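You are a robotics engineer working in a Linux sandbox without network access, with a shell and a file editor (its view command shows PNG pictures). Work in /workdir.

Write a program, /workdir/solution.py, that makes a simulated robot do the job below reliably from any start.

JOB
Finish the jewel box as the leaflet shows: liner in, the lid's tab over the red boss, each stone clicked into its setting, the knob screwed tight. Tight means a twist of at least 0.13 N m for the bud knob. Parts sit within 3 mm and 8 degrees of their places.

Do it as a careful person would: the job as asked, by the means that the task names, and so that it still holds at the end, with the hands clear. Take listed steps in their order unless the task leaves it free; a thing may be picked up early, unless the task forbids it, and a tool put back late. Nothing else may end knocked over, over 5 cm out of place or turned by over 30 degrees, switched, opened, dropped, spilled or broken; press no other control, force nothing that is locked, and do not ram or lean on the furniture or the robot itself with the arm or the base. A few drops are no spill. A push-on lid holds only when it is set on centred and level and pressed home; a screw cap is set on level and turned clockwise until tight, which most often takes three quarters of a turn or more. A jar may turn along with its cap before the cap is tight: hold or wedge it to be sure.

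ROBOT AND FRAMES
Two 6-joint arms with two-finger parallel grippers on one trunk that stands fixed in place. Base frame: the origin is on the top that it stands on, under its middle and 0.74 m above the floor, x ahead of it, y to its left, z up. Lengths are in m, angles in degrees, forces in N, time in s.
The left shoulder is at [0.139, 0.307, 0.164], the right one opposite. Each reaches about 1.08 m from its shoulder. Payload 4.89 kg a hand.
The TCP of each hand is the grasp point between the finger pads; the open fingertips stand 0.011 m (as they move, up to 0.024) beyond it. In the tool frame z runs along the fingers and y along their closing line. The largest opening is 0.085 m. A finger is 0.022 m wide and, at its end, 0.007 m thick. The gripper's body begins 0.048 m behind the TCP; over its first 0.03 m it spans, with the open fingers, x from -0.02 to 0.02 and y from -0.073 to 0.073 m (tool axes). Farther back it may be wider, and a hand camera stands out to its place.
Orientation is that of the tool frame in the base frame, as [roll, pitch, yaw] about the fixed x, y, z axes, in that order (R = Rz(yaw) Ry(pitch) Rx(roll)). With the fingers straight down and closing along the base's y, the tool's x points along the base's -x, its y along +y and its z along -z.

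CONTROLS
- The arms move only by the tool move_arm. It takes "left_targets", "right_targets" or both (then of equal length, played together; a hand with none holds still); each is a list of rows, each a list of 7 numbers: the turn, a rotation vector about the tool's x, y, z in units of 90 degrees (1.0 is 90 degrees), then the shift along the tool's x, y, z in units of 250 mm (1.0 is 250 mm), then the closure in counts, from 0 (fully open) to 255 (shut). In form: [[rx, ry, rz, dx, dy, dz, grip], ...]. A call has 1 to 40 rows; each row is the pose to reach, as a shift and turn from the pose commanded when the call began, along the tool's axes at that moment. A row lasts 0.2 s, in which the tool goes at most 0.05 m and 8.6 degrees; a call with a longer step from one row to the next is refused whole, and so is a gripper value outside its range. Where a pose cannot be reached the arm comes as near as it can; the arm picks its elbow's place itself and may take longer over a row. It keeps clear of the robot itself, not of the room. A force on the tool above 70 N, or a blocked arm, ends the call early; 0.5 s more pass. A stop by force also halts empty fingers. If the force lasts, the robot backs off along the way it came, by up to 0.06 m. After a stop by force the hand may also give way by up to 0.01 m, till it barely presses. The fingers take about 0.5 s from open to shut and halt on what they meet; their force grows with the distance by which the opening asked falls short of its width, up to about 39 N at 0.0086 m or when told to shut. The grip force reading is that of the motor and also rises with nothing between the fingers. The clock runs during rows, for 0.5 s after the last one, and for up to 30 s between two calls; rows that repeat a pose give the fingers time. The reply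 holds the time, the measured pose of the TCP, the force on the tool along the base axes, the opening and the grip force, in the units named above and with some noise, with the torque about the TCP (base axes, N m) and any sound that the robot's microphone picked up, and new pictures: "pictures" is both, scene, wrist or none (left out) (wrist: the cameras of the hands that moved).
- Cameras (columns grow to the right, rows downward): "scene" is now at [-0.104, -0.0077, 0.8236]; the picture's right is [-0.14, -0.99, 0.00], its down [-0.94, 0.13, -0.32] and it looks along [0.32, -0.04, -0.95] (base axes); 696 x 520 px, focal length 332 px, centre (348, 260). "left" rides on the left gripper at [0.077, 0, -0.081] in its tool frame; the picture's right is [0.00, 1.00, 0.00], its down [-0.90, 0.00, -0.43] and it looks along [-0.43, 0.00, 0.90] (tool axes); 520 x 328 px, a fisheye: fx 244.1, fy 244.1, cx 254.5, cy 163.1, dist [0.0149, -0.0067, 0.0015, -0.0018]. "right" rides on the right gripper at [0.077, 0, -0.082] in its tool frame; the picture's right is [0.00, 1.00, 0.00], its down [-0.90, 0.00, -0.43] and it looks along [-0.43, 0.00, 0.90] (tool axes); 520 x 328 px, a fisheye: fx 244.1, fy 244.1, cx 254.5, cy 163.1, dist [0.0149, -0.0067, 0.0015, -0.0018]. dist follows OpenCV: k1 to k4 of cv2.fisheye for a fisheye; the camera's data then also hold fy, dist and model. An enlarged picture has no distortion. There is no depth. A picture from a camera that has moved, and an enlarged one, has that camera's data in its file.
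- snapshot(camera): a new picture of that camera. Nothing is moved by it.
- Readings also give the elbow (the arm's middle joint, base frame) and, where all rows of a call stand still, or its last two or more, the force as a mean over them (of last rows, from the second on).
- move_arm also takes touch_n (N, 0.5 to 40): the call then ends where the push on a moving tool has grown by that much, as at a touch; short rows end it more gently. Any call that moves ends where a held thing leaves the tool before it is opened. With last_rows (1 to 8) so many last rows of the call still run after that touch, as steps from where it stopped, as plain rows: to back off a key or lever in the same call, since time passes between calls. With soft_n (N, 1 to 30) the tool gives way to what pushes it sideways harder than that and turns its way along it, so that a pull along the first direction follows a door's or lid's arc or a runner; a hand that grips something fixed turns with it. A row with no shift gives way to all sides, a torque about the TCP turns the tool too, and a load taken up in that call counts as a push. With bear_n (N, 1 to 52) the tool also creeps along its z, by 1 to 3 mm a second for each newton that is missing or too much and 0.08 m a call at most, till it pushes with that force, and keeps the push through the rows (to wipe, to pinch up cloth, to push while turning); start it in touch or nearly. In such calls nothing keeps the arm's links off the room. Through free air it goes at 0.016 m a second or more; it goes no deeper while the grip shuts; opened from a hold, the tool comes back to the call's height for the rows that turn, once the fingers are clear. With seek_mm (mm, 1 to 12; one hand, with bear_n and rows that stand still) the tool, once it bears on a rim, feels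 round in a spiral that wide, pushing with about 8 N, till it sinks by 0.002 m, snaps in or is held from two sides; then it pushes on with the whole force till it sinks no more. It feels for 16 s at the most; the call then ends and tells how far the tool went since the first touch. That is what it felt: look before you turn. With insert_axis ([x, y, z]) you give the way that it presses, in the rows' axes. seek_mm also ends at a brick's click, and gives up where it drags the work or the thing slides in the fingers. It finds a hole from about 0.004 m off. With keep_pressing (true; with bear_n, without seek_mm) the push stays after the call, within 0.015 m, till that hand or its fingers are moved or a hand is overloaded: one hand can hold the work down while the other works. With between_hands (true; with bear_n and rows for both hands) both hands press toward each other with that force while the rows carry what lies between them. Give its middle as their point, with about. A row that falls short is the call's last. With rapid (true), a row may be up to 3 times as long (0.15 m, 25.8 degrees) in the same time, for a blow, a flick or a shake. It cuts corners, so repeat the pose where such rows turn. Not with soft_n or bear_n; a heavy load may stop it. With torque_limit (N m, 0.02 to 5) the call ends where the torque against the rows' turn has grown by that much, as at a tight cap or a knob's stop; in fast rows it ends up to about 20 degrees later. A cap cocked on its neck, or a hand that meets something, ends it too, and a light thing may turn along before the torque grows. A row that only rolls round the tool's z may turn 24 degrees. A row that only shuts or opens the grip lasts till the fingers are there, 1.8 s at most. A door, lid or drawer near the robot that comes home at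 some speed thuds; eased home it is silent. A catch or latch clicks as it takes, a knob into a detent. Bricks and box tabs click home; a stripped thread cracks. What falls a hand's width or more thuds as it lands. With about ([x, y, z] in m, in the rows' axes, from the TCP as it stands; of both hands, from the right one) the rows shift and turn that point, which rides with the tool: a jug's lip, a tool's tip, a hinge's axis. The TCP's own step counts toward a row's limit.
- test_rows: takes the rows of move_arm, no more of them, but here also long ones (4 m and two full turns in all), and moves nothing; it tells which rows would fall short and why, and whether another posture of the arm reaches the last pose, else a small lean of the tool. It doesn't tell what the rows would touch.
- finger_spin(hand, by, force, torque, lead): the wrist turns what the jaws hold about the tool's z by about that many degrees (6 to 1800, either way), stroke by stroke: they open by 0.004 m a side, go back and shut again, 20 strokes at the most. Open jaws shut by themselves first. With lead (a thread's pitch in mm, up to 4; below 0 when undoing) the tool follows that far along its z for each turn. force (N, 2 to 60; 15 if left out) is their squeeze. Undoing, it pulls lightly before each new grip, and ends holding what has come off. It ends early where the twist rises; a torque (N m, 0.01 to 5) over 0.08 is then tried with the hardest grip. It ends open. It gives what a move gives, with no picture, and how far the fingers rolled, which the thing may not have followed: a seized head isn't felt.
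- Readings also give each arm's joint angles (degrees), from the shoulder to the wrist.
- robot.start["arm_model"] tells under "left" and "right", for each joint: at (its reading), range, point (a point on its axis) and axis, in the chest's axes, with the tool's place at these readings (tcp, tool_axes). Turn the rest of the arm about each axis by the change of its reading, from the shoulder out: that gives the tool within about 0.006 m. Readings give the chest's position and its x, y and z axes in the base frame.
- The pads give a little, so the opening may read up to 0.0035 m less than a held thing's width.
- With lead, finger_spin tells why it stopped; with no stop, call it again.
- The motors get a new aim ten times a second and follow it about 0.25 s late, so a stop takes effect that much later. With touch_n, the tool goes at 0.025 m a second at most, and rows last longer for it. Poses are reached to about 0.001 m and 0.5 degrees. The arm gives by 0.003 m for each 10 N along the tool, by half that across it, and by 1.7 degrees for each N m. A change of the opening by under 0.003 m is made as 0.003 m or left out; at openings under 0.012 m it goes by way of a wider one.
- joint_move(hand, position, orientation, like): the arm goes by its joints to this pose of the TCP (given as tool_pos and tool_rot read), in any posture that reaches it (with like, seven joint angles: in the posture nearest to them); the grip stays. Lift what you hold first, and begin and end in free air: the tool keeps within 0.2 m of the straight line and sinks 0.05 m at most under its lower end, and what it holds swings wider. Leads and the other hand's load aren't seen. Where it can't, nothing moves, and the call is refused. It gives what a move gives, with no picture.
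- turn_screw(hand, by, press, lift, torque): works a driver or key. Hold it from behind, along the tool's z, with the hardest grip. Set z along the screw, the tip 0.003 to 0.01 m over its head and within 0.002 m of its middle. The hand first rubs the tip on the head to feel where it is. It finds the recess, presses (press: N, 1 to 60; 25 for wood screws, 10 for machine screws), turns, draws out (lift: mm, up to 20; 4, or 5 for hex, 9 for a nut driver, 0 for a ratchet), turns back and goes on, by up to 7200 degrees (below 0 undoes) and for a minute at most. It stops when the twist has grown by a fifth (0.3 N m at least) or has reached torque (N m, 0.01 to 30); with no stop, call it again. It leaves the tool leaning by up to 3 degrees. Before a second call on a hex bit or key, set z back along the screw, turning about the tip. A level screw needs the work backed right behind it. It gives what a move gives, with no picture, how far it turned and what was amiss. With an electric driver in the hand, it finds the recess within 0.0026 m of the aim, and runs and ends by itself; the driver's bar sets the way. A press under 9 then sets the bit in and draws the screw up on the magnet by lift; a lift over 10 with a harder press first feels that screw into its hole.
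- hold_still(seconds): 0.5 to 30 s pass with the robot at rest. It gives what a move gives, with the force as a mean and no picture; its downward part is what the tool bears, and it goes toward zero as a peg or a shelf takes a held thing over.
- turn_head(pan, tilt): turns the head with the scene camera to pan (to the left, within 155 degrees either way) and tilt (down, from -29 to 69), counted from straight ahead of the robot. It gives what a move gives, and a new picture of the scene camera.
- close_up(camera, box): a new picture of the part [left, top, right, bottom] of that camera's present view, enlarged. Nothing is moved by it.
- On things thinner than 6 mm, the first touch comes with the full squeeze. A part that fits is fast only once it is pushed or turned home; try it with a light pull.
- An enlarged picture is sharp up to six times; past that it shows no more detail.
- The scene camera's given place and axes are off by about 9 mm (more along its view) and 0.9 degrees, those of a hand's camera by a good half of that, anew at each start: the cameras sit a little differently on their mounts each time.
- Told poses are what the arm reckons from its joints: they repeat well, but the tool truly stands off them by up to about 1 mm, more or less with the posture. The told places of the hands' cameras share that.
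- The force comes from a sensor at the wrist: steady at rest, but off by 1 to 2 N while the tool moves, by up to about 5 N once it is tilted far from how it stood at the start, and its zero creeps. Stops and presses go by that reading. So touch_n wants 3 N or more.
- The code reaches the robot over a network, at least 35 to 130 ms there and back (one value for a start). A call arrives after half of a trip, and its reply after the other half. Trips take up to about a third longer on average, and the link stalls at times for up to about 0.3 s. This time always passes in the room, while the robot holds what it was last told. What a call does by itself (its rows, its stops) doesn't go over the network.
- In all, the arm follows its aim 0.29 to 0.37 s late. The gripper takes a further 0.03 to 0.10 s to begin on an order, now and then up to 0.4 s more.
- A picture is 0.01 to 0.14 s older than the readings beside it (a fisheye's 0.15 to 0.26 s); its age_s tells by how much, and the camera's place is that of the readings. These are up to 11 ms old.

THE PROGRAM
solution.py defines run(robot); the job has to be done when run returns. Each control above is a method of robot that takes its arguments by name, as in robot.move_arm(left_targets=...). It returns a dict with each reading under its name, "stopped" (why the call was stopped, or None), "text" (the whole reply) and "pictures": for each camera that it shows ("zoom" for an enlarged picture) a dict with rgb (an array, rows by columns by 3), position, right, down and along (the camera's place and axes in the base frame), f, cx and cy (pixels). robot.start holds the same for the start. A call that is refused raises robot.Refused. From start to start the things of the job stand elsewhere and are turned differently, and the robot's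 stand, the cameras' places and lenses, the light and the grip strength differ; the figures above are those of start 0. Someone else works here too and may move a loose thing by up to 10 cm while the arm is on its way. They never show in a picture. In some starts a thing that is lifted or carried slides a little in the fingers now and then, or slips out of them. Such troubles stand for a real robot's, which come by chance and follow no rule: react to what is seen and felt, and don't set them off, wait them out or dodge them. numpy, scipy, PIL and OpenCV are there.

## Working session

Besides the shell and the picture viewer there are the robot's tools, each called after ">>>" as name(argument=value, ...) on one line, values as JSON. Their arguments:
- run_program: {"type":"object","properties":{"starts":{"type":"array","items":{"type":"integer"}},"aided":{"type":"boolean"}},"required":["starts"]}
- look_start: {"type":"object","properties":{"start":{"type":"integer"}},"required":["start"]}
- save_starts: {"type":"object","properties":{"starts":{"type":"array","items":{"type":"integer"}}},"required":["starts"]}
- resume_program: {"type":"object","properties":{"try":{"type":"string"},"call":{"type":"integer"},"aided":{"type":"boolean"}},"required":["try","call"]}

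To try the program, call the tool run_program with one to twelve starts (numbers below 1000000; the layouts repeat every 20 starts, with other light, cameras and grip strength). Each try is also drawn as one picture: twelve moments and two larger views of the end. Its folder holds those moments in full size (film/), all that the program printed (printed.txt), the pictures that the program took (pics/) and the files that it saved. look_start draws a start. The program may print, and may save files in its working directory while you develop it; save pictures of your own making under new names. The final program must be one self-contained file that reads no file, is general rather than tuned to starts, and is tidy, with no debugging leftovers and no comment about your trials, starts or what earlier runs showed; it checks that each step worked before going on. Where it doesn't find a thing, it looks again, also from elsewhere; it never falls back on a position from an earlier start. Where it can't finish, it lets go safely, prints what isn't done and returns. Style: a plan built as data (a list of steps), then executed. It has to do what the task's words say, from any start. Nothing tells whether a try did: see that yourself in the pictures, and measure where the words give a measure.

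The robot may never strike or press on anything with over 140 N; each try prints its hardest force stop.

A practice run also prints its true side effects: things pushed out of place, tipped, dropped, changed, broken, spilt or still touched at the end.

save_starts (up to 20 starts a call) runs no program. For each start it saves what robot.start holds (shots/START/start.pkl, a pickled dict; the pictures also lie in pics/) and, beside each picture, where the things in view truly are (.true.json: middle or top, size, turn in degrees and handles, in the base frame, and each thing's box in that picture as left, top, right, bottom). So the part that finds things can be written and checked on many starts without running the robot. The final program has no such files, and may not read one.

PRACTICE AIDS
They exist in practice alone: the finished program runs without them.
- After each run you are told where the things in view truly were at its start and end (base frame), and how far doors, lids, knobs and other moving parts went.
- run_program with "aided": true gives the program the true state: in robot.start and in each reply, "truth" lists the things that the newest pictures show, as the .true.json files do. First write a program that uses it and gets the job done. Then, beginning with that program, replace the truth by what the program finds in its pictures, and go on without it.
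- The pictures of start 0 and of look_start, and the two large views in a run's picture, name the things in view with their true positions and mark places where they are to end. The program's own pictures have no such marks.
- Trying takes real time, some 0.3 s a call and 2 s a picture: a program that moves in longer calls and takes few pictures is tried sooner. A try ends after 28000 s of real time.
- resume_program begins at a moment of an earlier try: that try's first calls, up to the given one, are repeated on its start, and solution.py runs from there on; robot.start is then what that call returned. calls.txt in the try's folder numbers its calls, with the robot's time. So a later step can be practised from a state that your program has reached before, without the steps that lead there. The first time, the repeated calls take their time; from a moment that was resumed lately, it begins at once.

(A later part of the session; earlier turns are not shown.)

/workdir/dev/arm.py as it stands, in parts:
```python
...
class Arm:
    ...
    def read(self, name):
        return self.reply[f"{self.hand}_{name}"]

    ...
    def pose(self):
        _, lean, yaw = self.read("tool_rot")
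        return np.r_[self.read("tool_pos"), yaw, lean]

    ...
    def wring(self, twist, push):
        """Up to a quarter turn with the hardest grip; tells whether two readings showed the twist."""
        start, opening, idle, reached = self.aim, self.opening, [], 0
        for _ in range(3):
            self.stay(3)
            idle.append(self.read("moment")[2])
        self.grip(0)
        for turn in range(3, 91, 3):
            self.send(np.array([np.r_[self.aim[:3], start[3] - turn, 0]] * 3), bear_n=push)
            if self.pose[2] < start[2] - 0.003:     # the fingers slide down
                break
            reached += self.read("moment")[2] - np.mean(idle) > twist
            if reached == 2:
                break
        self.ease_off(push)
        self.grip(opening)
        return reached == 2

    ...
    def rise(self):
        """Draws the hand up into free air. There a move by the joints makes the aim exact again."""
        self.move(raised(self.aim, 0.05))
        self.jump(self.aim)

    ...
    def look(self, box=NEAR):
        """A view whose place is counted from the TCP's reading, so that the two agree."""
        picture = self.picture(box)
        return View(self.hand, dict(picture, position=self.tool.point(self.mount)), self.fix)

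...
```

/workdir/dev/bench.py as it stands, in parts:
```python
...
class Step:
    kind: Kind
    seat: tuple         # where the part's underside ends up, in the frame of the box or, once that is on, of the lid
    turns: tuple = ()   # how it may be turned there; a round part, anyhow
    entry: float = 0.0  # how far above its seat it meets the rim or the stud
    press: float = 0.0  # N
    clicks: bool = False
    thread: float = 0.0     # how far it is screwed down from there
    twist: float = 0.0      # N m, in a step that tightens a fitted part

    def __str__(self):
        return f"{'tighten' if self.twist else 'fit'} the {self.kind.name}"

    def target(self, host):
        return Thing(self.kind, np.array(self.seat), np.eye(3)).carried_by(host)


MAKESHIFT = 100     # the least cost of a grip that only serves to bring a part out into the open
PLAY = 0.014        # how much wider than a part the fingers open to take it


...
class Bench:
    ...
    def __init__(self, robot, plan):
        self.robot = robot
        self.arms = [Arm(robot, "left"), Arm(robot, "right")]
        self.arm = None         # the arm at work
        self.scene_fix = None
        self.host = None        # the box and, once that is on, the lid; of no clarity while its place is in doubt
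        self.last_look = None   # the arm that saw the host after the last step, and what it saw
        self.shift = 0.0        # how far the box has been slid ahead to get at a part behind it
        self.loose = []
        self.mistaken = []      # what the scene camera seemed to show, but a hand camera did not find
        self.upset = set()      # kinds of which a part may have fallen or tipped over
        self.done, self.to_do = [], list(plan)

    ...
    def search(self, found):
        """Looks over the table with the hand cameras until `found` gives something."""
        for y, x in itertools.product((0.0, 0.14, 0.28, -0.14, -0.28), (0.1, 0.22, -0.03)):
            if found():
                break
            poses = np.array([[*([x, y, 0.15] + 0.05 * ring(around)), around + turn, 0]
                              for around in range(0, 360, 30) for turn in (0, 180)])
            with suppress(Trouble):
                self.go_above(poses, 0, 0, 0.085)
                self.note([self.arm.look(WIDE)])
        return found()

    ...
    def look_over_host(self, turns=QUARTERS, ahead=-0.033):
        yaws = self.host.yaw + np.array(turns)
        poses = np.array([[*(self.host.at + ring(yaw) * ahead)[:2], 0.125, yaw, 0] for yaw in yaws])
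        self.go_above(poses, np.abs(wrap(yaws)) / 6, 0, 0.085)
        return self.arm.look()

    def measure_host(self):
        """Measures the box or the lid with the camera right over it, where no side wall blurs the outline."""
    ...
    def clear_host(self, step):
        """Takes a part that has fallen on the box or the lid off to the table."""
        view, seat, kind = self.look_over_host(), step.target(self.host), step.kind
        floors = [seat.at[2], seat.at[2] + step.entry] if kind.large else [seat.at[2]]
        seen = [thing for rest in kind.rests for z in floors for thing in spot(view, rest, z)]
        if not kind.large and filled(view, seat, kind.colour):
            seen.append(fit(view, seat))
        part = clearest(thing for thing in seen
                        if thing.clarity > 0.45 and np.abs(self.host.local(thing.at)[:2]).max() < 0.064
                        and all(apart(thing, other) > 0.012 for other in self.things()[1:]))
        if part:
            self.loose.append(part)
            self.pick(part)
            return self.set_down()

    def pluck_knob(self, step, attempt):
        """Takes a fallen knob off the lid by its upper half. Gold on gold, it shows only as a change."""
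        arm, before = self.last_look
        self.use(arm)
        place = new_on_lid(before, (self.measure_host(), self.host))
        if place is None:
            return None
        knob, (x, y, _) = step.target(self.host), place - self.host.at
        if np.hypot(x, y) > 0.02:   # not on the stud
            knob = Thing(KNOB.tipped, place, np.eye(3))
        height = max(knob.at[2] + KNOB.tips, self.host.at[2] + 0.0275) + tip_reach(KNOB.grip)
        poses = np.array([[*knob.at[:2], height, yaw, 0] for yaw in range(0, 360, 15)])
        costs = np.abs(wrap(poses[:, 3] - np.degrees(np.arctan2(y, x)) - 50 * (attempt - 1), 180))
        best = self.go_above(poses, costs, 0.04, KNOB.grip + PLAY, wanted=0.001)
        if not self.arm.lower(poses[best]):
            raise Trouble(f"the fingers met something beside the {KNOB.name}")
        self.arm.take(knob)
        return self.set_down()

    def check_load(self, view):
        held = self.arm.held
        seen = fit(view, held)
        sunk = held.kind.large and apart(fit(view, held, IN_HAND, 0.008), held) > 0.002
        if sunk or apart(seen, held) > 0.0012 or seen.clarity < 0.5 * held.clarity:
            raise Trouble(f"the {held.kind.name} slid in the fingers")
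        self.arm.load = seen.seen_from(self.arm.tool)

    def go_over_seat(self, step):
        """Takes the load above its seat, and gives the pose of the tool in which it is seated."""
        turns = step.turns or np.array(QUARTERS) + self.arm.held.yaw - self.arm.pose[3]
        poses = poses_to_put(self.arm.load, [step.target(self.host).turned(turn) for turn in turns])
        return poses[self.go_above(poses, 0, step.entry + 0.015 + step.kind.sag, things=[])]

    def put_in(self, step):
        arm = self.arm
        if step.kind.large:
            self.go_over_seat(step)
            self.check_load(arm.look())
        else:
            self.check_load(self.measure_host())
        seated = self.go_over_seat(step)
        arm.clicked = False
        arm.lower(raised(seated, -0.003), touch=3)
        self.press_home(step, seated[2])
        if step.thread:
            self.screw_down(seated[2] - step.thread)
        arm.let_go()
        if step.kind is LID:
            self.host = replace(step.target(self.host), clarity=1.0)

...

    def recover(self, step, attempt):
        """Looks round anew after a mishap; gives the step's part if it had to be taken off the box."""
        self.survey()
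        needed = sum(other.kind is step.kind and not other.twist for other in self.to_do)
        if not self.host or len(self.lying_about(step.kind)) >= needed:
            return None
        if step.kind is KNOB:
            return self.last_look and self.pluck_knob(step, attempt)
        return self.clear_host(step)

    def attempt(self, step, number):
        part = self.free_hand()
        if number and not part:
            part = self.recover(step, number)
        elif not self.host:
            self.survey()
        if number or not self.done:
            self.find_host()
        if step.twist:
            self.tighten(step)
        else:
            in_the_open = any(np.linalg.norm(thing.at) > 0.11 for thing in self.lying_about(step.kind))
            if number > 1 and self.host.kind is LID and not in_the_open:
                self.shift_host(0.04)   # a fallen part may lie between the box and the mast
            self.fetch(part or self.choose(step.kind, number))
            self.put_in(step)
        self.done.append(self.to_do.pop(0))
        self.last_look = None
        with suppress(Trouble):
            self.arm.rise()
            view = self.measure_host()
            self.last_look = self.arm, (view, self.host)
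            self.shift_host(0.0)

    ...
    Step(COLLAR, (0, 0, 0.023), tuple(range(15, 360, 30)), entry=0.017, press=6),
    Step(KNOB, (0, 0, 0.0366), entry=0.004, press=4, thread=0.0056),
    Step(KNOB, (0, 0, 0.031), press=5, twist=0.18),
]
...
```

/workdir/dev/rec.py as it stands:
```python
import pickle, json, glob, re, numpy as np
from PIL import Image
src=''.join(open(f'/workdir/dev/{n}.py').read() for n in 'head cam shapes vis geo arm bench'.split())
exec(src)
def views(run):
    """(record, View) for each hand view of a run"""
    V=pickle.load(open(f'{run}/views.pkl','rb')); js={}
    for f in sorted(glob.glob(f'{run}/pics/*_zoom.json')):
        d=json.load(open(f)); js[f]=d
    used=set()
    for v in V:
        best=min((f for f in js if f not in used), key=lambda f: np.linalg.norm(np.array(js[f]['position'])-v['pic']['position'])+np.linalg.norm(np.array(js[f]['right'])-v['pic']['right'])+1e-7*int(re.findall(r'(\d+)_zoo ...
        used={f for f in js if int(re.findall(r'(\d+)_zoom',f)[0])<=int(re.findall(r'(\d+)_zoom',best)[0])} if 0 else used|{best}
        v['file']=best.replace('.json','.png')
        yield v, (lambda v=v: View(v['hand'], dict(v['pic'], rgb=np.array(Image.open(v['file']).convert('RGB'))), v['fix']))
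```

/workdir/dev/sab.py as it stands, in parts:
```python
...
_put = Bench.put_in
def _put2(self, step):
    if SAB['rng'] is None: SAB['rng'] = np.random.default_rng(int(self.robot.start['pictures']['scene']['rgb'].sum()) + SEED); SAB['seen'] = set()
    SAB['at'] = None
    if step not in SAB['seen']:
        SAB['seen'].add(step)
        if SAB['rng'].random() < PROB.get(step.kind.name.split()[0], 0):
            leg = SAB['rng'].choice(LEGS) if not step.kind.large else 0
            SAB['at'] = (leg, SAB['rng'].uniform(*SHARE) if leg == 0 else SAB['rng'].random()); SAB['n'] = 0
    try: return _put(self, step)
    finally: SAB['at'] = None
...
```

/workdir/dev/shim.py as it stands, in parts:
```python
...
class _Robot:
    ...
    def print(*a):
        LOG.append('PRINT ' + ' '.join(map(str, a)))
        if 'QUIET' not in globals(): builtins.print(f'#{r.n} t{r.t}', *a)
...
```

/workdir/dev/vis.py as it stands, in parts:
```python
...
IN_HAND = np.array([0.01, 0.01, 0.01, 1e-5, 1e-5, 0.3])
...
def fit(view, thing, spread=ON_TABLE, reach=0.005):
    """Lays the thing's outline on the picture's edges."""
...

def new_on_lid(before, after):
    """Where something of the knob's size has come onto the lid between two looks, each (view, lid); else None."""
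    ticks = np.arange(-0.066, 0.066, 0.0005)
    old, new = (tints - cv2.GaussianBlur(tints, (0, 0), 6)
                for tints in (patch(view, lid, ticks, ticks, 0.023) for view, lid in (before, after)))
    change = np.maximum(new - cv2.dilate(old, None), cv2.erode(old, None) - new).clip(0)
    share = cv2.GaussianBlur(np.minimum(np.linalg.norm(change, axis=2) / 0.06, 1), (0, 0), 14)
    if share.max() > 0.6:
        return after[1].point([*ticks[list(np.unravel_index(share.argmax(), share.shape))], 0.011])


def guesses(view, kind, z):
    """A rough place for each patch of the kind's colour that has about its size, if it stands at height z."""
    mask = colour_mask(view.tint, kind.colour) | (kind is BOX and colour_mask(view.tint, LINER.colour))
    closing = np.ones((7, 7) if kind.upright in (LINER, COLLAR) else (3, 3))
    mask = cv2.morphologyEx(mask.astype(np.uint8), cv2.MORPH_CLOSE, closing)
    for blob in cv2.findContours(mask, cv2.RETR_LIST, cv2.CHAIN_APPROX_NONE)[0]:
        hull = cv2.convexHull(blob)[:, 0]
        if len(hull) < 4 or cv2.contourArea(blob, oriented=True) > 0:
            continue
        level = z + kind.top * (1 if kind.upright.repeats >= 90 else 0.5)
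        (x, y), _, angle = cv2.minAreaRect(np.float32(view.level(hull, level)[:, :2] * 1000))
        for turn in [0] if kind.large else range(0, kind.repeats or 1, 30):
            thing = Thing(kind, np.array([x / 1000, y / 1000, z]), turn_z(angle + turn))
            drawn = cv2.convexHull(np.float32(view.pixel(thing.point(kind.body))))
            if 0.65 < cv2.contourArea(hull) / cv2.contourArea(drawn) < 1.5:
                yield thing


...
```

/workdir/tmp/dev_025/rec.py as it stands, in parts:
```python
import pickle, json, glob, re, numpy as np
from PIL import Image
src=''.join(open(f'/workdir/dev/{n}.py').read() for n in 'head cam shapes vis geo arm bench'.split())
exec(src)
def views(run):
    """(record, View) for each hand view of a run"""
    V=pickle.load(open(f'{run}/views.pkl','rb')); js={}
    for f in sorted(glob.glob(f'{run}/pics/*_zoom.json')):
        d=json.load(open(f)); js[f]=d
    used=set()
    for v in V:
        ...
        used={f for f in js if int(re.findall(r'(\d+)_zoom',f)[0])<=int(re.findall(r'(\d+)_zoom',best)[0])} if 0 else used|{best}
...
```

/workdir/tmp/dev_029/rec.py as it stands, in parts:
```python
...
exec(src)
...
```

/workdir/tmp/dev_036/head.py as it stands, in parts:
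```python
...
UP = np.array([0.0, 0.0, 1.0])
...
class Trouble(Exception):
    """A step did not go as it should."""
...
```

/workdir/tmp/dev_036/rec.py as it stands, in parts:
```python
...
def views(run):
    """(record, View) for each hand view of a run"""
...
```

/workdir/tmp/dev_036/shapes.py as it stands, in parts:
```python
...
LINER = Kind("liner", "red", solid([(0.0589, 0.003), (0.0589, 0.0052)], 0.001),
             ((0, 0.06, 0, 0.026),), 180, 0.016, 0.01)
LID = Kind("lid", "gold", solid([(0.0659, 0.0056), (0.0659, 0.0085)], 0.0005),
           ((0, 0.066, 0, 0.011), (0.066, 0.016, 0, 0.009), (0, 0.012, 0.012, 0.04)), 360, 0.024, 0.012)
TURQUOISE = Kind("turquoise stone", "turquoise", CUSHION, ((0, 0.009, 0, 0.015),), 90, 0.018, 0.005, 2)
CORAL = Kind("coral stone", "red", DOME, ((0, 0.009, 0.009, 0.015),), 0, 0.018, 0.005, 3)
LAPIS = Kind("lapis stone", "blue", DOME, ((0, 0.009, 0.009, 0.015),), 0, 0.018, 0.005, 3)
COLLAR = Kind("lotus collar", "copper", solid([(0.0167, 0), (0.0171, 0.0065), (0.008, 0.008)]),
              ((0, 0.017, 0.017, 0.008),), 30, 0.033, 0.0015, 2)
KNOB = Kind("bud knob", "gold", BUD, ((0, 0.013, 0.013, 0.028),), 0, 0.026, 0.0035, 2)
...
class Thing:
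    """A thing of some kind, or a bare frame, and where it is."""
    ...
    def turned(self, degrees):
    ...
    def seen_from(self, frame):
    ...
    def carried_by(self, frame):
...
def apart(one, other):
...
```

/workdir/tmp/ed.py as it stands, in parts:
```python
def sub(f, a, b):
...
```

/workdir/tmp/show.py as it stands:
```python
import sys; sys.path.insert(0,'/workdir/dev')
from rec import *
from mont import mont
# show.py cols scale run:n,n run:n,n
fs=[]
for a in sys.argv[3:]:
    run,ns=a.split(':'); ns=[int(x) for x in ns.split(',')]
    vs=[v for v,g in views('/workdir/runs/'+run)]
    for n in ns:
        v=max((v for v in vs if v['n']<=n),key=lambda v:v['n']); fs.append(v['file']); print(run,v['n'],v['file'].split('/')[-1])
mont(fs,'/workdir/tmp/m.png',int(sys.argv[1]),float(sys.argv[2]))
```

```bash
cd /workdir; cat > tmp/t_load3.py <<'E'
import sys; sys.path.insert(0,'/workdir/dev')
from rec import *
from multiprocessing import Pool
K={k.name:k for k in (TURQUOISE,CORAL,LAPIS,COLLAR,KNOB,LID,LINER)}
def one(d):
    try: L=open(d+'/log.txt').read().split('\n')
    except: return []
    ns=[];n=0;out=[]; ws={}
    for i,l in enumerate(L):
        if l.startswith('#'): n=int(l.split()[0][1:])
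        if l.startswith('! check_load'):
            # height at which it was set down
            z=None
            for m in L[i:i+25]:
                if 'touch_n' in m and m.startswith('#'): z=float(re.search(r'\} \[[^,]*,[^,]*, ([^\]]*)\]',m)[1]); break
            ns.append((n,z))
    if not ns: return []
    V={v['n']:(v,g) for v,g in views(d)}
    for n,z in ns[:8]:
        v,g=V[n]; view=g(); tool=Thing(None,*v['tool']); name,at,axes=v['load']
        held=Thing(K[name],at,axes).carried_by(tool); s=fit(view,held)
        pk=float(re.findall(r'< pick True.* c(\S+)>','\n'.join(L[:next(i for i,l in enumerate(L) if l.startswith(f'#{n} '))]))[-1])
        out.append(f"{d[5:]} #{n} {name.split()[0]:9} d{((s.seen_from(tool).at-at)*1e3).round(1)[:2]} clar {s.clarity:.2f}/{pk} truly lower by {(z-at[2])*1e3 if z else -99:.1f}")
    return out
with Pool(8) as p:
    for o in p.map(one,sorted(glob.glob('runs/03[1-9]_*')+glob.glob('runs/040_*'))):
        for l in o: print(l)
E
python3 tmp/t_load3.py | sort -k3,3 -s
```

```text
031_start26 #401 bud       d[ 2.2 -0.8] clar 0.32/0.68 truly lower by 7.5
031_start27 #510 bud       d[1.2 0.3] clar 0.30/0.6 truly lower by -1.0
040_start6 #455 bud       d[1.2 0.7] clar 0.40/0.58 truly lower by -0.2
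031_start23 #362 coral     d[1.3 0.4] clar 0.52/0.62 truly lower by 3.9
036_start34 #286 coral     d[1.4 0.8] clar 0.48/0.69 truly lower by 2.1
036_start40 #320 coral     d[1.5 0.6] clar 0.47/0.59 truly lower by 2.2
039_start2 #268 coral     d[0.2 1.2] clar 0.65/0.57 truly lower by -0.5
039_start2 #304 coral     d[0.1 1.3] clar 0.62/0.57 truly lower by -0.1
039_start2 #340 coral     d[0.3 1.2] clar 0.64/0.49 truly lower by -0.4
040_start2 #242 coral     d[0.2 1.3] clar 0.65/0.59 truly lower by -0.1
040_start2 #278 coral     d[0.4 1.2] clar 0.59/0.55 truly lower by -0.4
040_start2 #392 coral     d[0.3 1.3] clar 0.60/0.57 truly lower by -0.1
040_start2 #428 coral     d[0.4 1.4] clar 0.68/0.45 truly lower by 0.0
040_start2 #464 coral     d[0.3 1.3] clar 0.68/0.46 truly lower by -0.3
040_start2 #500 coral     d[0.4 1.3] clar 0.58/0.47 truly lower by -0.2
040_start2 #536 coral     d[0.3 1.4] clar 0.65/0.48 truly lower by -0.0
040_start2 #572 coral     d[0.3 1.3] clar 0.62/0.51 truly lower by -0.2
031_start29 #363 lapis     d[2.1 0.2] clar 0.39/0.73 truly lower by 2.9
036_start43 #278 lapis     d[1.9 0.3] clar 0.47/0.71 truly lower by 2.1
031_start20 #74 lid       d[ 1.9 -0. ] clar 0.09/0.59 truly lower by 0.3
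031_start24 #74 lid       d[0.8 1.9] clar 0.29/0.57 truly lower by -99.0
031_start26 #74 lid       d[ 0.  -1.7] clar 0.25/0.63 truly lower by 3.4
031_start28 #74 lid       d[-0.4 -0.9] clar 0.17/0.53 truly lower by 0.4
031_start31 #74 lid       d[ 3.  -2.1] clar 0.15/0.53 truly lower by 4.2
036_start35 #74 lid       d[ 0.9 -1. ] clar 0.33/0.55 truly lower by -0.0
036_start40 #74 lid       d[1.9 1.1] clar 0.17/0.41 truly lower by 2.6
037_start4 #128 lid       d[1.4 2.4] clar 0.20/0.5 truly lower by 3.3
040_start6 #74 lid       d[ 3.9 -1.5] clar 0.18/0.61 truly lower by 3.6
031_start21 #48 liner     d[ 1.1 -1.3] clar 0.51/0.54 truly lower by 5.6
036_start34 #48 liner     d[ 1.6 -3.6] clar 0.53/0.62 truly lower by 6.8
036_start37 #48 liner     d[ 0.6 -1.9] clar 0.51/0.53 truly lower by 3.3
036_start37 #76 liner     d[ 0.4 -3.4] clar 0.53/0.52 truly lower by 6.3
037_start17 #124 liner     d[ 0.9 -2.5] clar 0.54/0.53 truly lower by 5.2
037_start4 #74 liner     d[ 0.6 -2.1] clar 0.53/0.68 truly lower by 3.9
040_start18 #48 liner     d[ 0.6 -1.5] clar 0.53/0.72 truly lower by 2.4
036_start35 #407 lotus     d[ 2.  -0.1] clar 0.40/0.68 truly lower by 1.9
031_start20 #218 turquoise d[1.5 0.5] clar 0.73/0.8 truly lower by 2.0
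031_start23 #122 turquoise d[1.7 0.7] clar 0.70/0.81 truly lower by 1.4
031_start23 #274 turquoise d[1.4 0.1] clar 0.75/0.75 truly lower by 1.5
031_start29 #210 turquoise d[1.7 0. ] clar 0.75/0.91 truly lower by 3.8
036_start40 #219 turquoise d[2.  0.5] clar 0.74/0.9 truly lower by 4.4
```

```bash
cd /workdir; sed -n 628,700p runs/040_start9/log.txt | grep -v -E "joint r|picture" | cut -c1-170; python3 tmp/show.py 4 0.5 040_start9:420,450 040_start13:440 040_start16:420,480 040_start18:420,450,480
```

```text
> free_hand 
#402 move_ r t447.3 2  [0.1285, 0.0509, 0.1242] [179.9, 0.1, 0.1] F[-0.4, -0.4, 0.1] M0.03 w0.0281   e[0.0, 0.0, 0.0]
< free_hand  
> recover bud knob(0, 0, 0.0366) 1
> survey 
#403 move_ r t448.2 1  [0.1285, 0.0509, 0.16] [180.0, 0.1, 0.1] F[0.0, -0.4, -0.2] M0.01 w0.0281   e[0.0, 0.0, 0.0]
< survey  <lid [129.5, 50.7, 34.0] y-0.1 c0.82> <turquoise [174.6, 95.6, 44.0] y-0.1 c0.00> <turquoise [174.4, 5.6, 44.0] y-0.1 c0.00> <turquoise [84.6, 95.7, 44.0] y-0.1
> pluck_knob bud knob(0, 0, 0.0366) 1
> measure_host 
#412 move_ r t466.6 20  [0.1217, 0.0247, 0.1585] [179.7, -0.3, -15.3] F[0.3, -0.8, 0.1] M0.02 w0.0846   e[-0.3, -0.7, -0.4]
#413 move_ r t467.7 2  [0.0962, 0.0508, 0.1245] [179.7, -0.2, 0.0] F[0.1, -1.3, 0.4] M0.01 w0.0846   e[-0.3, 0.1, -0.5]
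#414 move_ r t468.8 2  [0.0963, 0.0507, 0.1247] [179.8, -0.2, -0.1] F[0.5, -1.1, 0.5] M0.02 w0.0846   e[-0.2, -0.0, -0.3]
< measure_host  <lid [129.3, 50.5, 34.0] y-0.1 c0.83>
#417 move_ r t472.8 15  [0.1121, 0.0207, 0.1251] [-180.0, 0.2, -120.2] F[0.5, -0.4, -0.3] M0.01 w0.0398   e[-0.1, -0.3, -0.1]
#418 move_ r t475.4 9 {'touch_n': 4} [0.1119, 0.0207, 0.0853] [-180.0, 0.2, -120.1] F[0.7, -0.9, 0.6] M0.03 w0.0398   e[-0.3, -0.3, 0.1]
#419 move_ r t476.7 2  [0.114, 0.0227, 0.0944] [-179.9, 0.5, -120.1] F[2.2, -2.0, 22.4] M0.02 w0.0   e[1.8, 1.7, 9.2]
! pluck_knob: the fingers did not get the bud knob
! recover: the fingers did not get the bud knob
PRINT To fit the bud knob: the fingers did not get the bud knob.
> free_hand 
#420 move_ r t478.9 2  [0.1144, 0.0227, 0.0947] [-179.9, 0.5, -120.1] F[0.1, -0.7, -0.5] M0.01 w0.0281   e[0.4, 0.0, 0.3]
< free_hand  
> recover bud knob(0, 0, 0.0366) 2
> survey 
#421 move_ r t480.0 2  [0.1123, 0.021, 0.1505] [-180.0, 0.1, -120.1] F[0.4, -0.5, -0.5] M0.02 w0.0281   e[-1.7, -1.7, -9.5]
#422 move_ r t481.1 2  [0.1122, 0.0211, 0.1905] [-180.0, 0.0, -120.1] F[0.0, -0.3, -0.1] M0.01 w0.0281   e[-0.1, 0.1, 0.0]
! survey: the right hand was stopped on its way
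! recover: the right hand was stopped on its way
PRINT To fit the bud knob: the right hand was stopped on its way.
> free_hand 
< free_hand  
> recover bud knob(0, 0, 0.0366) 3
> survey 
< survey  <lid [129.3, 50.5, 34.0] y-0.1 c0.83> <turquoise [174.3, 95.4, 44.0] y-0.1 c0.00> <turquoise [174.2, 5.4, 44.0] y-0.1 c0.00> <turquoise [84.3, 95.6, 44.0] y-0.1
> pluck_knob bud knob(0, 0, 0.0366) 3
> measure_host 
#431 move_ r t498.3 20  [0.1213, 0.0249, 0.1584] [179.9, 0.2, -15.5] F[0.3, -0.7, -0.1] M0.01 w0.0846   e[-0.4, -0.3, -0.5]
#432 move_ r t499.4 2  [0.0963, 0.0507, 0.1251] [179.8, -0.1, -0.2] F[0.3, -1.0, -0.3] M0.03 w0.0846   e[0.0, 0.1, 0.1]
#433 move_ r t500.6 2  [0.0965, 0.0505, 0.125] [179.9, 0.0, -0.3] F[0.6, -1.4, 0.1] M0.03 w0.0846   e[0.2, -0.1, 0.0]
< measure_host  <lid [129.9, 50.2, 34.0] y0.1 c0.86>
#436 move_ r t502.8 6  [0.1152, 0.0202, 0.1249] [-179.7, 0.1, 44.9] F[0.2, -0.7, 0.1] M0.04 w0.0398   e[0.2, -0.5, -0.3]
#437 move_ r t505.3 9 {'touch_n': 4} [0.1151, 0.0204, 0.0851] [-179.8, 0.1, 44.8] F[0.2, -0.6, 0.6] M0.01 w0.0398   e[0.1, -0.3, -0.1]
#438 move_ r t506.6 2  [0.1169, 0.0219, 0.0937] [-179.8, -0.5, 44.7] F[3.8, -1.9, 22.0] M0.01 w0.0   e[1.9, 1.2, 8.5]
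! pluck_knob: the fingers did not get the bud knob
! recover: the fingers did not get the bud knob
PRINT To fit the bud knob: the fingers did not get the bud knob.
> free_hand 
#439 move_ r t508.8 2  [0.117, 0.0217, 0.0941] [-179.8, -0.5, 44.8] F[0.2, -0.6, -0.3] M0.02 w0.0281   e[0.1, -0.2, 0.4]
< free_hand  
> recover bud knob(0, 0, 0.0366) 4
> survey 
#440 move_ r t509.9 2  [0.1153, 0.0205, 0.1515] [-179.9, 0.1, 44.8] F[0.4, -0.3, -0.4] M0.01 w0.0281   e[-1.6, -1.4, -8.5]
#441 move_ r t511.0 2  [0.1151, 0.0204, 0.1918] [-179.9, 0.2, 44.8] F[0.5, -0.9, 0.1] M0.0 w0.0281   e[-0.2, -0.1, 0.3]
! survey: the right hand was stopped on its way
! recover: the right hand was stopped on its way
PRINT To fit the bud knob: the right hand was stopped on its way.
> free_hand 
040_start9 415 459_zoom.png
040_start9 434 480_zoom.png
040_start13 435 481_zoom.png
040_start16 405 449_zoom.png
040_start16 477 525_zoom.png
040_start18 416 459_zoom.png
040_start18 435 479_zoom.png
040_start18 475 521_zoom.png
```

View /workdir/tmp/m.png

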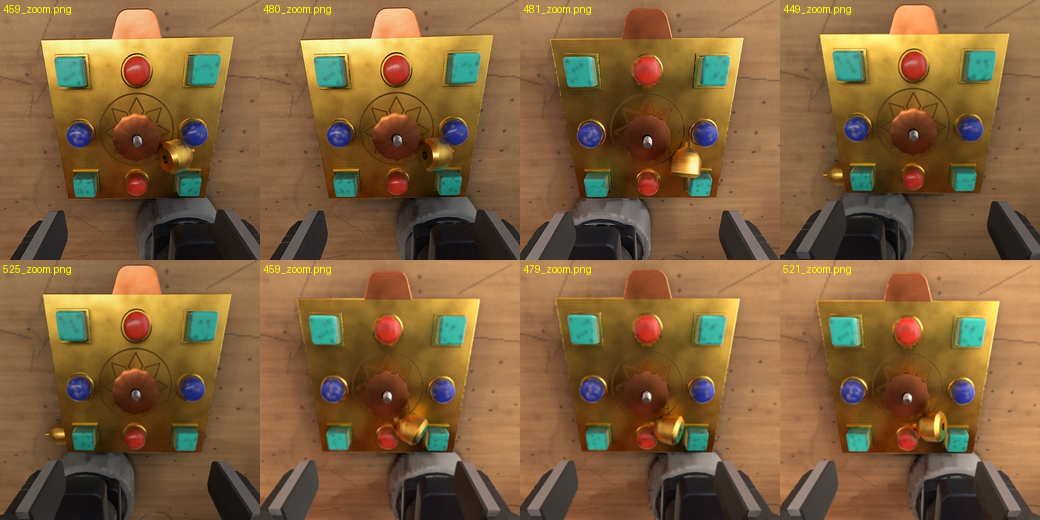

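```bash
cd /workdir; n=$(grep -n SABOT runs/040_start16/log.txt | cut -d: -f1); sed -n "$n,+75p" runs/040_start16/log.txt | grep -v -E "joint r|picture|^>" | cut -c1-160; grep "< survey" runs/040_start16/log.txt | tail -2 | cut -c 400-
```

```text
SABOTAGE bud knob [ 0.086 -0.015  0.125]
#391 move_ r t441.7 3  [0.0972, -0.0492, 0.1246] [179.9, -0.1, 0.0] F[-0.1, 0.2, -0.2] M0.01 w0.0   e[0.1, 0.3, 0.1]
! measure_host: the bud knob slipped out of the fingers
! put_in: the bud knob slipped out of the fingers
PRINT To fit the bud knob: the bud knob slipped out of the fingers.
#392 move_ r t443.0 2  [0.0972, -0.0492, 0.1245] [179.9, -0.1, 0.0] F[-0.2, 0.2, -0.1] M0.01 w0.0281   e[0.1, 0.3, 0.0]
< free_hand  
#393 move_ r t443.9 1  [0.0974, -0.0496, 0.1604] [180.0, -0.1, 0.0] F[-0.3, 0.0, -0.2] M0.0 w0.0281   e[0.3, -0.1, 0.4]
< survey  <lid [130.7, -49.5, 34.0] y-0.0 c0.85> <turquoise [175.7, -4.5, 44.0] y-0.0 c0.00> <turquoise [175.7, -94.5, 44.0] y-0.0 c0.00> <turquoise [85.7, -4.5
#402 move_ r t464.9 20  [0.1224, -0.0666, 0.1587] [-179.8, 0.1, -15.5] F[-0.4, 0.2, 0.4] M0.01 w0.0844   e[-0.6, -0.9, -0.2]
#403 move_ r t466.0 2  [0.0973, -0.0505, 0.1246] [179.8, 0.0, 0.0] F[-0.4, 0.6, 0.2] M0.05 w0.0844   e[-0.4, -1.0, -0.4]
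#404 move_ r t467.1 2  [0.0975, -0.0506, 0.1249] [179.9, 0.1, -0.1] F[-0.4, 0.6, 0.3] M0.05 w0.0844   e[-0.2, -1.1, -0.1]
< measure_host  <lid [130.5, -49.2, 34.0] y0.1 c0.87>
#407 move_ r t470.1 8  [0.0932, 0.016, 0.1253] [180.0, 0.2, -60.0] F[-0.9, 0.2, 0.4] M0.01 w0.04   e[-0.2, -0.3, 0.0]
#408 move_ r t472.6 9 {'touch_n': 4} [0.0932, 0.0162, 0.0854] [179.9, 0.2, -59.9] F[-0.8, 0.7, 0.3] M0.02 w0.04   e[-0.2, -0.1, 0.1]
#409 move_ r t474.2 2  [0.0932, 0.0162, 0.0854] [179.9, 0.2, -60.0] F[-0.8, 0.9, 0.5] M0.03 w0.0   e[-0.2, -0.1, 0.1]
! pluck_knob: the fingers did not get the bud knob
! recover: the fingers did not get the bud knob
PRINT To fit the bud knob: the fingers did not get the bud knob.
#410 move_ r t475.6 2  [0.0932, 0.0162, 0.0854] [179.9, 0.2, -60.0] F[-0.8, 0.9, 0.7] M0.02 w0.0281   e[-0.2, -0.1, 0.1]
< free_hand  
#411 move_ r t476.7 2  [0.0931, 0.0157, 0.1599] [180.0, 0.3, -60.0] F[-0.7, 0.2, -0.1] M0.0 w0.0281   e[-0.3, -0.6, -0.1]
< survey  <lid [130.5, -49.2, 34.0] y0.1 c0.87> <turquoise [175.5, -4.1, 44.0] y0.1 c0.00> <turquoise [175.6, -94.1, 44.0] y0.1 c0.00> <turquoise [85.5, -4.2, 4
#420 move_ r t494.7 20  [0.1223, -0.0659, 0.159] [179.7, 0.0, -15.3] F[-0.2, 0.4, 0.7] M0.02 w0.0851   e[-0.6, -0.4, 0.1]
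#421 move_ r t495.9 2  [0.0972, -0.0497, 0.1249] [179.6, -0.2, 0.2] F[-0.1, 0.5, 0.2] M0.01 w0.0851   e[-0.3, -0.5, -0.1]
#422 move_ r t497.0 2  [0.0972, -0.0497, 0.1247] [179.7, -0.1, 0.1] F[-0.3, 0.6, 0.0] M0.01 w0.0851   e[-0.3, -0.5, -0.3]
< measure_host  <lid [130.6, -49.0, 34.0] y0.0 c0.85>
#425 move_ r t499.1 2  [0.0935, 0.016, 0.1252] [-180.0, 0.1, -15.1] F[-1.0, 0.4, -0.1] M-0.02 w0.0396   e[-0.0, -0.5, -0.1]
#426 move_ r t501.7 9 {'touch_n': 4} [0.0938, 0.0163, 0.0848] [-180.0, 0.1, -15.1] F[-1.1, 0.8, 0.5] M0.02 w0.0396   e[0.3, -0.2, -0.5]
#427 move_ r t503.2 2  [0.0938, 0.0163, 0.0849] [-180.0, 0.1, -15.1] F[-1.1, 0.6, 0.4] M0.03 w0.0   e[0.3, -0.2, -0.4]
! pluck_knob: the fingers did not get the bud knob
! recover: the fingers did not get the bud knob
PRINT To fit the bud knob: the fingers did not get the bud knob.
#428 move_ r t504.6 2  [0.0938, 0.0163, 0.0849] [-180.0, 0.1, -15.1] F[-0.9, 0.7, 0.6] M0.02 w0.0281   e[0.3, -0.2, -0.4]
< free_hand  
#429 move_ r t506.5 2  [0.0938, 0.0168, 0.1601] [-180.0, 0.1, -15.1] F[-0.4, 0.4, -0.1] M0.0 w0.0281   e[0.3, 0.3, 0.1]
< survey  <lid [130.6, -49.0, 34.0] y0.0 c0.85> <turquoise [175.5, -4.0, 44.0] y0.0 c0.00> <turquoise [175.6, -94.0, 44.0] y0.0 c0.00> <turquoise [85.5, -4.0, 4
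#438 move_ r t526.7 20  [0.1232, -0.0653, 0.1588] [-180.0, 0.0, -15.6] F[-0.8, 1.1, 0.0] M0.03 w0.0849   e[0.3, 0.0, -0.1]
 57.0] y0.0 c0.00>
 57.0] y0.0 c0.00>
```

```bash
cd /workdir; cat tmp/ed.py; cp -r dev tmp/dev_040; cat > tmp/e40.py <<'E'
exec(open('tmp/ed.py').read())
import re
b=open(B).read()
i=b.index('    def pluck_knob'); j=b.index('    def check_load'); b=b[:i]+b[j:]; open(B,'w').write(b)
v=open(V).read()
i=v.index('def new_on_lid'); j=v.index('def guesses'); v=v[:i]+v[j:]; open(V,'w').write(v)
sub(B,"""        self.last_look = None   # the arm that saw the host after the last step, and what it saw
""","")
sub(B,"""        if step.kind is KNOB:
            return self.last_look and self.pluck_knob(step, attempt)
""","")
sub(B,"def recover(self, step, attempt):","def recover(self, step):")
sub(B,"self.recover(step, number)","self.recover(step)")
sub(B,"""        self.last_look = None
        with suppress(Trouble):
            self.arm.rise()
            view = self.measure_host()
            self.last_look = self.arm, (view, self.host)
""","""        with suppress(Trouble):
            self.arm.rise()
            self.measure_host()
""")
sub(B,"""    entry: float = 0.0  # how far above its seat it meets the rim or the stud
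    press: float = 0.0  # N
    clicks: bool = False
    thread: float = 0.0     # how far it is screwed down from there
    twist: float = 0.0      # N m, in a step that tightens a fitted part
""","""    entry: float = 0.0  # how far it slides down from where it meets the rim or the stud
    press: float = 0.0  # N
    clicks: bool = False
    thread: float = 0.0     # how far it is screwed down after that
    twist: float = 0.0      # N m, in a step that tightens a fitted part
""")
sub(B,"""        return Thing(self.kind, np.array(self.seat), np.eye(3)).carried_by(host)
""","""        return Thing(self.kind, np.array(self.seat), np.eye(3)).carried_by(host)

    def landing(self, host):
        \"\"\"Where the part is put: on its seat, or on top of its thread.\"\"\"
        return replace(self.target(host), at=self.target(host).at + self.thread * UP)
""")
sub(B,"self.look_over_host(), step.target(self.host), step.kind","self.look_over_host(), step.landing(self.host), step.kind")
sub(B,"[step.target(self.host).turned(turn) for turn in turns]","[step.landing(self.host).turned(turn) for turn in turns]")
sub(B,"Step(KNOB, (0, 0, 0.0366),","Step(KNOB, (0, 0, 0.031),")
sub(B,"""    def check_load(self, view):
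        held = self.arm.held
        seen = fit(view, held)
        sunk = held.kind.large and apart(fit(view, held, IN_HAND, 0.008), held) > 0.002
        if sunk or apart(seen, held) > 0.0012 or seen.clarity < 0.5 * held.clarity:
            raise Trouble(f"the {held.kind.name} slid in the fingers")
        self.arm.load = seen.seen_from(self.arm.tool)
""","""    def check_load(self, view, lenience):
        \"\"\"Measures the load again; it has to sit in the fingers as it did when it was gripped.\"\"\"
        held, tool = self.arm.held, self.arm.tool
        seen = fit(view, held)
        if held.kind.large:
            slid = max(apart(seen, held), 0.6 * apart(fit(view, held, IN_HAND, 0.008), held))
        else:   # it can only slide along the pads; across them, the two measures differ by their error
            slid = abs((seen.at - held.at) @ tool.axes[:, 0])
            seen = replace(seen, at=(seen.at + held.at) / 2)
        if slid > 0.0012 * lenience or seen.clarity * lenience < 0.5 * held.clarity:
            raise Trouble(f"the {held.kind.name} slid in the fingers")
        self.arm.load = seen.seen_from(tool)
""")
sub(B,"""    def put_in(self, step):
        arm = self.arm
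        if step.kind.large:
            self.go_over_seat(step)
            self.check_load(arm.look())
        else:
            self.check_load(self.measure_host())
""","""    def put_in(self, step, lenience):
        arm = self.arm
        if step.kind.large:
            self.go_over_seat(step)
        self.check_load(arm.look() if step.kind.large else self.measure_host(), lenience)
""")
sub(B,"self.put_in(step)","self.put_in(step, lenience=1 + 0.2 * max(number - 1, 0))")
sub(A,"if self.pose[2] < start[2] - 0.003:     # the fingers slide down","if abs(self.pose[2] - start[2]) > 0.004:    # the fingers slide off")
s=open('dev/sab.py').read().replace("def _put2(self, step):","def _put2(self, step, lenience):").replace("_put(self, step)","_put(self, step, lenience)"); open('dev/sab.py','w').write(s)
E
python3 tmp/e40.py; grep -h -A14 "^> tighten" runs/036_start3[2-5]/log.txt | grep -E "^#" | cut -c1-140 | head -30; python3 - <<'E'
import glob,re
for d in sorted(glob.glob('/workdir/runs/03[169]_*')):
    L=open(d+'/log.txt').read().split('\n')
    try: i=next(k for k,l in enumerate(L) if l.startswith('> tighten'))
    except StopIteration: continue
    j=next(k for k,l in enumerate(L) if k>i and l.startswith(('< tighten','! tighten')))
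    R=[(float(re.search(r'\] *\[|\} \[[^,]*,[^,]*, ([^\]]*)\]',l)[1]),re.search(r' M(\S+) w(\S+)',l).groups()) for l in L[i:j] if 'bear_n' in l]
    print(d[-11:],len(R),R[0][0],R[-1][0],[r[1][0] for r in R[-4:]],R[-1][1][1])
E
```

```text
def sub(f, a, b):
    s=open(f).read(); assert s.count(a)==1,(f,a,s.count(a)); open(f,'w').write(s.replace(a,b))
A='dev/arm.py'; B='dev/bench.py'; G='dev/geo.py'; S='dev/shapes.py'; V='dev/vis.py'; C='dev/cam.py'
#488 move_ r t700.3 8  [0.1326, -0.0496, 0.134] [-180.0, 0.3, 44.8] F[0.2, 0.4, 0.6] M-0.01 w0.0395   e[0.0, 0.1, -0.3]
#489 move_ r t702.9 9 {'touch_n': 4} [0.1325, -0.0497, 0.0939] [-180.0, 0.3, 44.7] F[0.1, 0.4, 1.1] M-0.01 w0.0395   e[-0.1, 0.0, -0.4]
#490 move_ r t704.2 3  [0.1326, -0.0496, 0.094] [-180.0, 0.2, 44.7] F[0.1, 0.6, 0.8] M-0.01 w0.0395   e[0.0, 0.1, -0.3]
#491 move_ r t705.5 3  [0.1326, -0.0496, 0.094] [-180.0, 0.2, 44.7] F[-0.2, 0.6, 0.7] M-0.01 w0.0395   e[0.0, 0.1, -0.3]
#492 move_ r t707.0 3  [0.1326, -0.0496, 0.094] [-180.0, 0.2, 44.7] F[-0.1, 0.5, 0.8] M-0.01 w0.0395   e[0.0, 0.1, -0.3]
#493 move_ r t708.3 2  [0.1324, -0.0495, 0.0942] [-180.0, 0.2, 44.7] F[-0.8, -0.1, 2.1] M-0.04 w0.0255   e[-0.2, 0.2, -0.1]
#494 move_ r t709.6 3 {'bear_n': 5} [0.1325, -0.0495, 0.0942] [-180.0, 0.2, 42.5] F[-0.1, -1.3, 7.3] M0.13 w0.0255   e[-0.1, 0.2, -0.1]
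#495 move_ r t711.0 3 {'bear_n': 5} [0.1326, -0.0494, 0.0942] [-180.0, 0.2, 39.5] F[0.1, -0.2, 4.2] M0.24 w0.0255   e[0.0, 0.3, -0.1]
#496 move_ r t712.3 3 {'bear_n': 5} [0.1327, -0.0493, 0.0941] [179.9, 0.2, 36.2] F[0.0, 0.4, 2.8] M0.24 w0.0252   e[0.1, 0.4, -0.2]
#497 move_ r t713.3 1  [0.1327, -0.0494, 0.0941] [179.9, 0.2, 36.1] F[0.3, 0.6, 0.1] M0.19 w0.0252   e[0.0, -0.1, 0.0]
#498 move_ r t714.6 2  [0.1327, -0.0494, 0.0941] [179.9, 0.2, 36.1] F[-0.1, 0.0, 0.4] M-0.01 w0.0399   e[0.0, -0.1, 0.0]
#499 move_ r t715.7 2  [0.1326, -0.0495, 0.1443] [-179.9, 0.0, 36.1] F[0.1, -0.1, 0.0] M-0.03 w0.0399   e[-0.1, -0.2, 0.2]
#500 joint r t716.6 0  [0.1325, -0.0495, 0.1439] [180.0, 0.0, 36.1] F[0.3, 0.1, -0.4] M-0.03 w0.0399  
#471 move_ l t699.4 8  [0.1313, -0.0485, 0.1348] [-180.0, 0.3, 44.8] F[0.6, 0.1, -0.2] M-0.02 w0.0401   e[0.6, 0.1, 0.5]
#472 move_ l t701.9 9 {'touch_n': 4} [0.1315, -0.0487, 0.0944] [-180.0, 0.3, 44.8] F[0.3, 0.0, -0.1] M-0.02 w0.0401   e[0.8, -0.1, 0.1]
#473 move_ l t703.2 3  [0.1315, -0.0487, 0.0943] [-180.0, 0.3, 44.8] F[0.6, 0.1, -0.1] M-0.01 w0.0401   e[0.8, -0.1, 0.0]
#474 move_ l t704.6 3  [0.1315, -0.0487, 0.0943] [-180.0, 0.3, 44.8] F[0.4, 0.2, 0.0] M0.0 w0.0401   e[0.8, -0.1, 0.0]
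#475 move_ l t705.9 3  [0.1315, -0.0487, 0.0943] [-180.0, 0.3, 44.8] F[0.2, 0.1, -0.3] M-0.02 w0.0401   e[0.8, -0.1, 0.0]
#476 move_ l t707.2 2  [0.1313, -0.0485, 0.0944] [-180.0, 0.3, 44.8] F[0.3, 0.0, 0.3] M-0.03 w0.0257   e[0.6, 0.1, 0.1]
#477 move_ l t708.5 3 {'bear_n': 5} [0.1313, -0.0486, 0.0944] [180.0, 0.3, 42.4] F[-0.4, 1.3, 5.4] M0.09 w0.0257   e[0.6, -0.0, 0.1]
#478 move_ l t709.9 3 {'bear_n': 5} [0.1313, -0.0486, 0.0944] [179.9, 0.1, 39.3] F[-0.2, 1.3, 4.8] M0.15 w0.0257   e[0.6, -0.0, 0.1]
#479 move_ l t711.2 3 {'bear_n': 5} [0.1313, -0.0487, 0.0944] [179.9, 0.1, 36.5] F[-0.5, 1.2, 5.0] M0.16 w0.0257   e[0.6, -0.1, 0.1]
#480 move_ l t712.5 3 {'bear_n': 5} [0.1313, -0.0488, 0.0943] [180.0, 0.1, 33.4] F[0.1, 1.4, 5.2] M0.16 w0.0257   e[0.6, -0.2, 0.0]
#481 move_ l t713.9 3 {'bear_n': 5} [0.1313, -0.0489, 0.0943] [179.9, 0.2, 30.7] F[-0.5, 0.9, 5.0] M0.24 w0.0252   e[0.6, -0.3, 0.0]
#482 move_ l t715.2 3 {'bear_n': 5} [0.1312, -0.0492, 0.0944] [179.9, 0.2, 27.6] F[-0.2, -0.2, 4.5] M0.33 w0.0252   e[0.5, -0.6, 0.1]
#483 move_ l t716.1 1  [0.1312, -0.0491, 0.0944] [179.8, 0.2, 27.5] F[0.3, -3.4, 1.4] M0.25 w0.0252   e[0.0, 0.1, 0.0]
#484 move_ l t717.4 2  [0.1311, -0.0486, 0.0939] [179.8, 0.2, 27.0] F[0.4, 0.3, -0.5] M-0.04 w0.0401   e[-0.1, 0.6, -0.5]
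#517 move_ r t678.2 8  [0.1305, 0.0506, 0.1341] [-179.9, 0.1, 45.1] F[-0.2, 0.3, 1.1] M0.01 w0.0403   e[-0.3, -0.2, -0.2]
#518 move_ r t680.7 9 {'touch_n': 4} [0.1307, 0.0511, 0.0939] [-179.9, 0.1, 45.0] F[-0.1, 0.0, 1.7] M0.01 w0.0403   e[-0.1, 0.3, -0.4]
#519 move_ r t682.0 3  [0.1307, 0.0511, 0.0941] [-179.9, 0.1, 45.0] F[0.0, -0.1, 1.7] M0.01 w0.0403   e[-0.1, 0.3, -0.2]
031_start20 2 0.0945 0.0945 ['0.25', '0.23'] 0.0255
031_start21 4 0.0943 0.0938 ['0.09', '0.09', '0.19', '0.23'] 0.0252
031_start22 3 0.0939 0.0938 ['0.16', '0.22', '0.21'] 0.0255
031_start23 5 0.0947 0.0946 ['0.18', '0.19', '0.27', '0.22'] 0.0255
031_start25 2 0.0949 0.0947 ['0.27', '0.25'] 0.0256
031_start26 21 0.0944 0.0914 ['0.05', '0.16', '0.26', '0.23'] 0.0256
031_start27 29 0.0942 0.092 ['0.01', '0.11', '0.24', '0.19'] 0.0256
031_start28 8 0.094 0.093 ['0.12', '0.13', '0.23', '0.25'] 0.0252
031_start29 2 0.0949 0.0947 ['0.29', '0.28'] 0.0255
031_start30 27 0.0941 0.0939 ['0.04', '0.07', '0.25', '0.35'] 0.0257
031_start31 9 0.0943 0.0939 ['0.17', '0.17', '0.22', '0.27'] 0.0255
036_start32 3 0.0942 0.0941 ['0.13', '0.24', '0.24'] 0.0252
036_start33 6 0.0944 0.0944 ['0.16', '0.16', '0.24', '0.33'] 0.0252
036_start34 5 0.094 0.0934 ['0.16', '0.23', '0.18', '0.2'] 0.0255
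036_start35 4 0.0944 0.0942 ['0.08', '0.11', '0.18', '0.21'] 0.0252
036_start36 3 0.0946 0.0946 ['0.16', '0.26', '0.22'] 0.0255
036_start38 4 0.0948 0.0947 ['0.15', '0.17', '0.19', '0.26'] 0.0256
036_start39 2 0.094 0.094 ['0.28', '0.33'] 0.0255
036_start40 3 0.0944 0.0941 ['0.15', '0.23', '0.25'] 0.0257
036_start41 3 0.0944 0.0944 ['0.13', '0.23', '0.28'] 0.0253
036_start42 5 0.0941 0.0936 ['0.12', '0.16', '0.21', '0.23'] 0.0252
036_start43 2 0.0945 0.0941 ['0.4', '0.3'] 0.0255
```

```bash
cd /workdir; sed -i 's/if abs(self.pose\[2\] - start\[2\]) > 0.004:/if abs(self.pose[2] - start[2]) > 0.003:/' dev/arm.py; ls; ls shots | tr '\n' ' '; ls shots/3 shots/3/pics; ls tmp | head -80 | tr '\n' ' '; awk 'length>120{print FILENAME": "FNR": "length}' dev/{head,cam,shapes,vis,geo,arm,bench}.py
```

```text
dev
pics
runs
shots
solution.py
start0
tmp
0 1 10 11 12 13 14 15 16 17 18 19 2 3 4 5 6 7 8 9 shots/3:
pics
start.pkl

shots/3/pics:
000_left.json
000_left.png
000_left.true.json
000_right.json
000_right.png
000_right.true.json
000_scene.json
000_scene.png
000_scene.true.json
chk.py dev_025 dev_029 dev_031 dev_036 dev_040 e40.py ed.py ex.sh fix.pkl hp.png l.txt leaf.png m.png m0.png m1.png m2.png probes.pkl rect.py show.py t1.py t2.py t3.py t4.py t5.py t6.py t_load.py t_load2.py t_load3.py v0_00.png v0_01.png v0_02.png v0_03.png v0_04.png v0_05.png v0_06.png v0_07.png v0_08.png v0_09.png v0_10.png v0_11.png v0_12.png v0_13.png v0_14.png v0_15.png v0_16.png v0_17.png v0_18.png v0_19.png v0_20.png v0_21.png v0_22.png v0_23.png v0_24.png v0_25.png v0_26.png v0_27.png v0_28.png v0_29.png v0_30.png v0_31.png v1_00.png v1_01.png v1_02.png v1_03.png v1_04.png v1_05.png v1_06.png v1_07.png v1_08.png v1_09.png v1_10.png v1_11.png v1_12.png v1_13.png v1_14.png v1_15.png v1_16.png v1_17.png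 v1_18.png dev/vis.py: 18: 126
dev/vis.py: 171: 127
dev/geo.py: 53: 121
dev/bench.py: 54: 123
```

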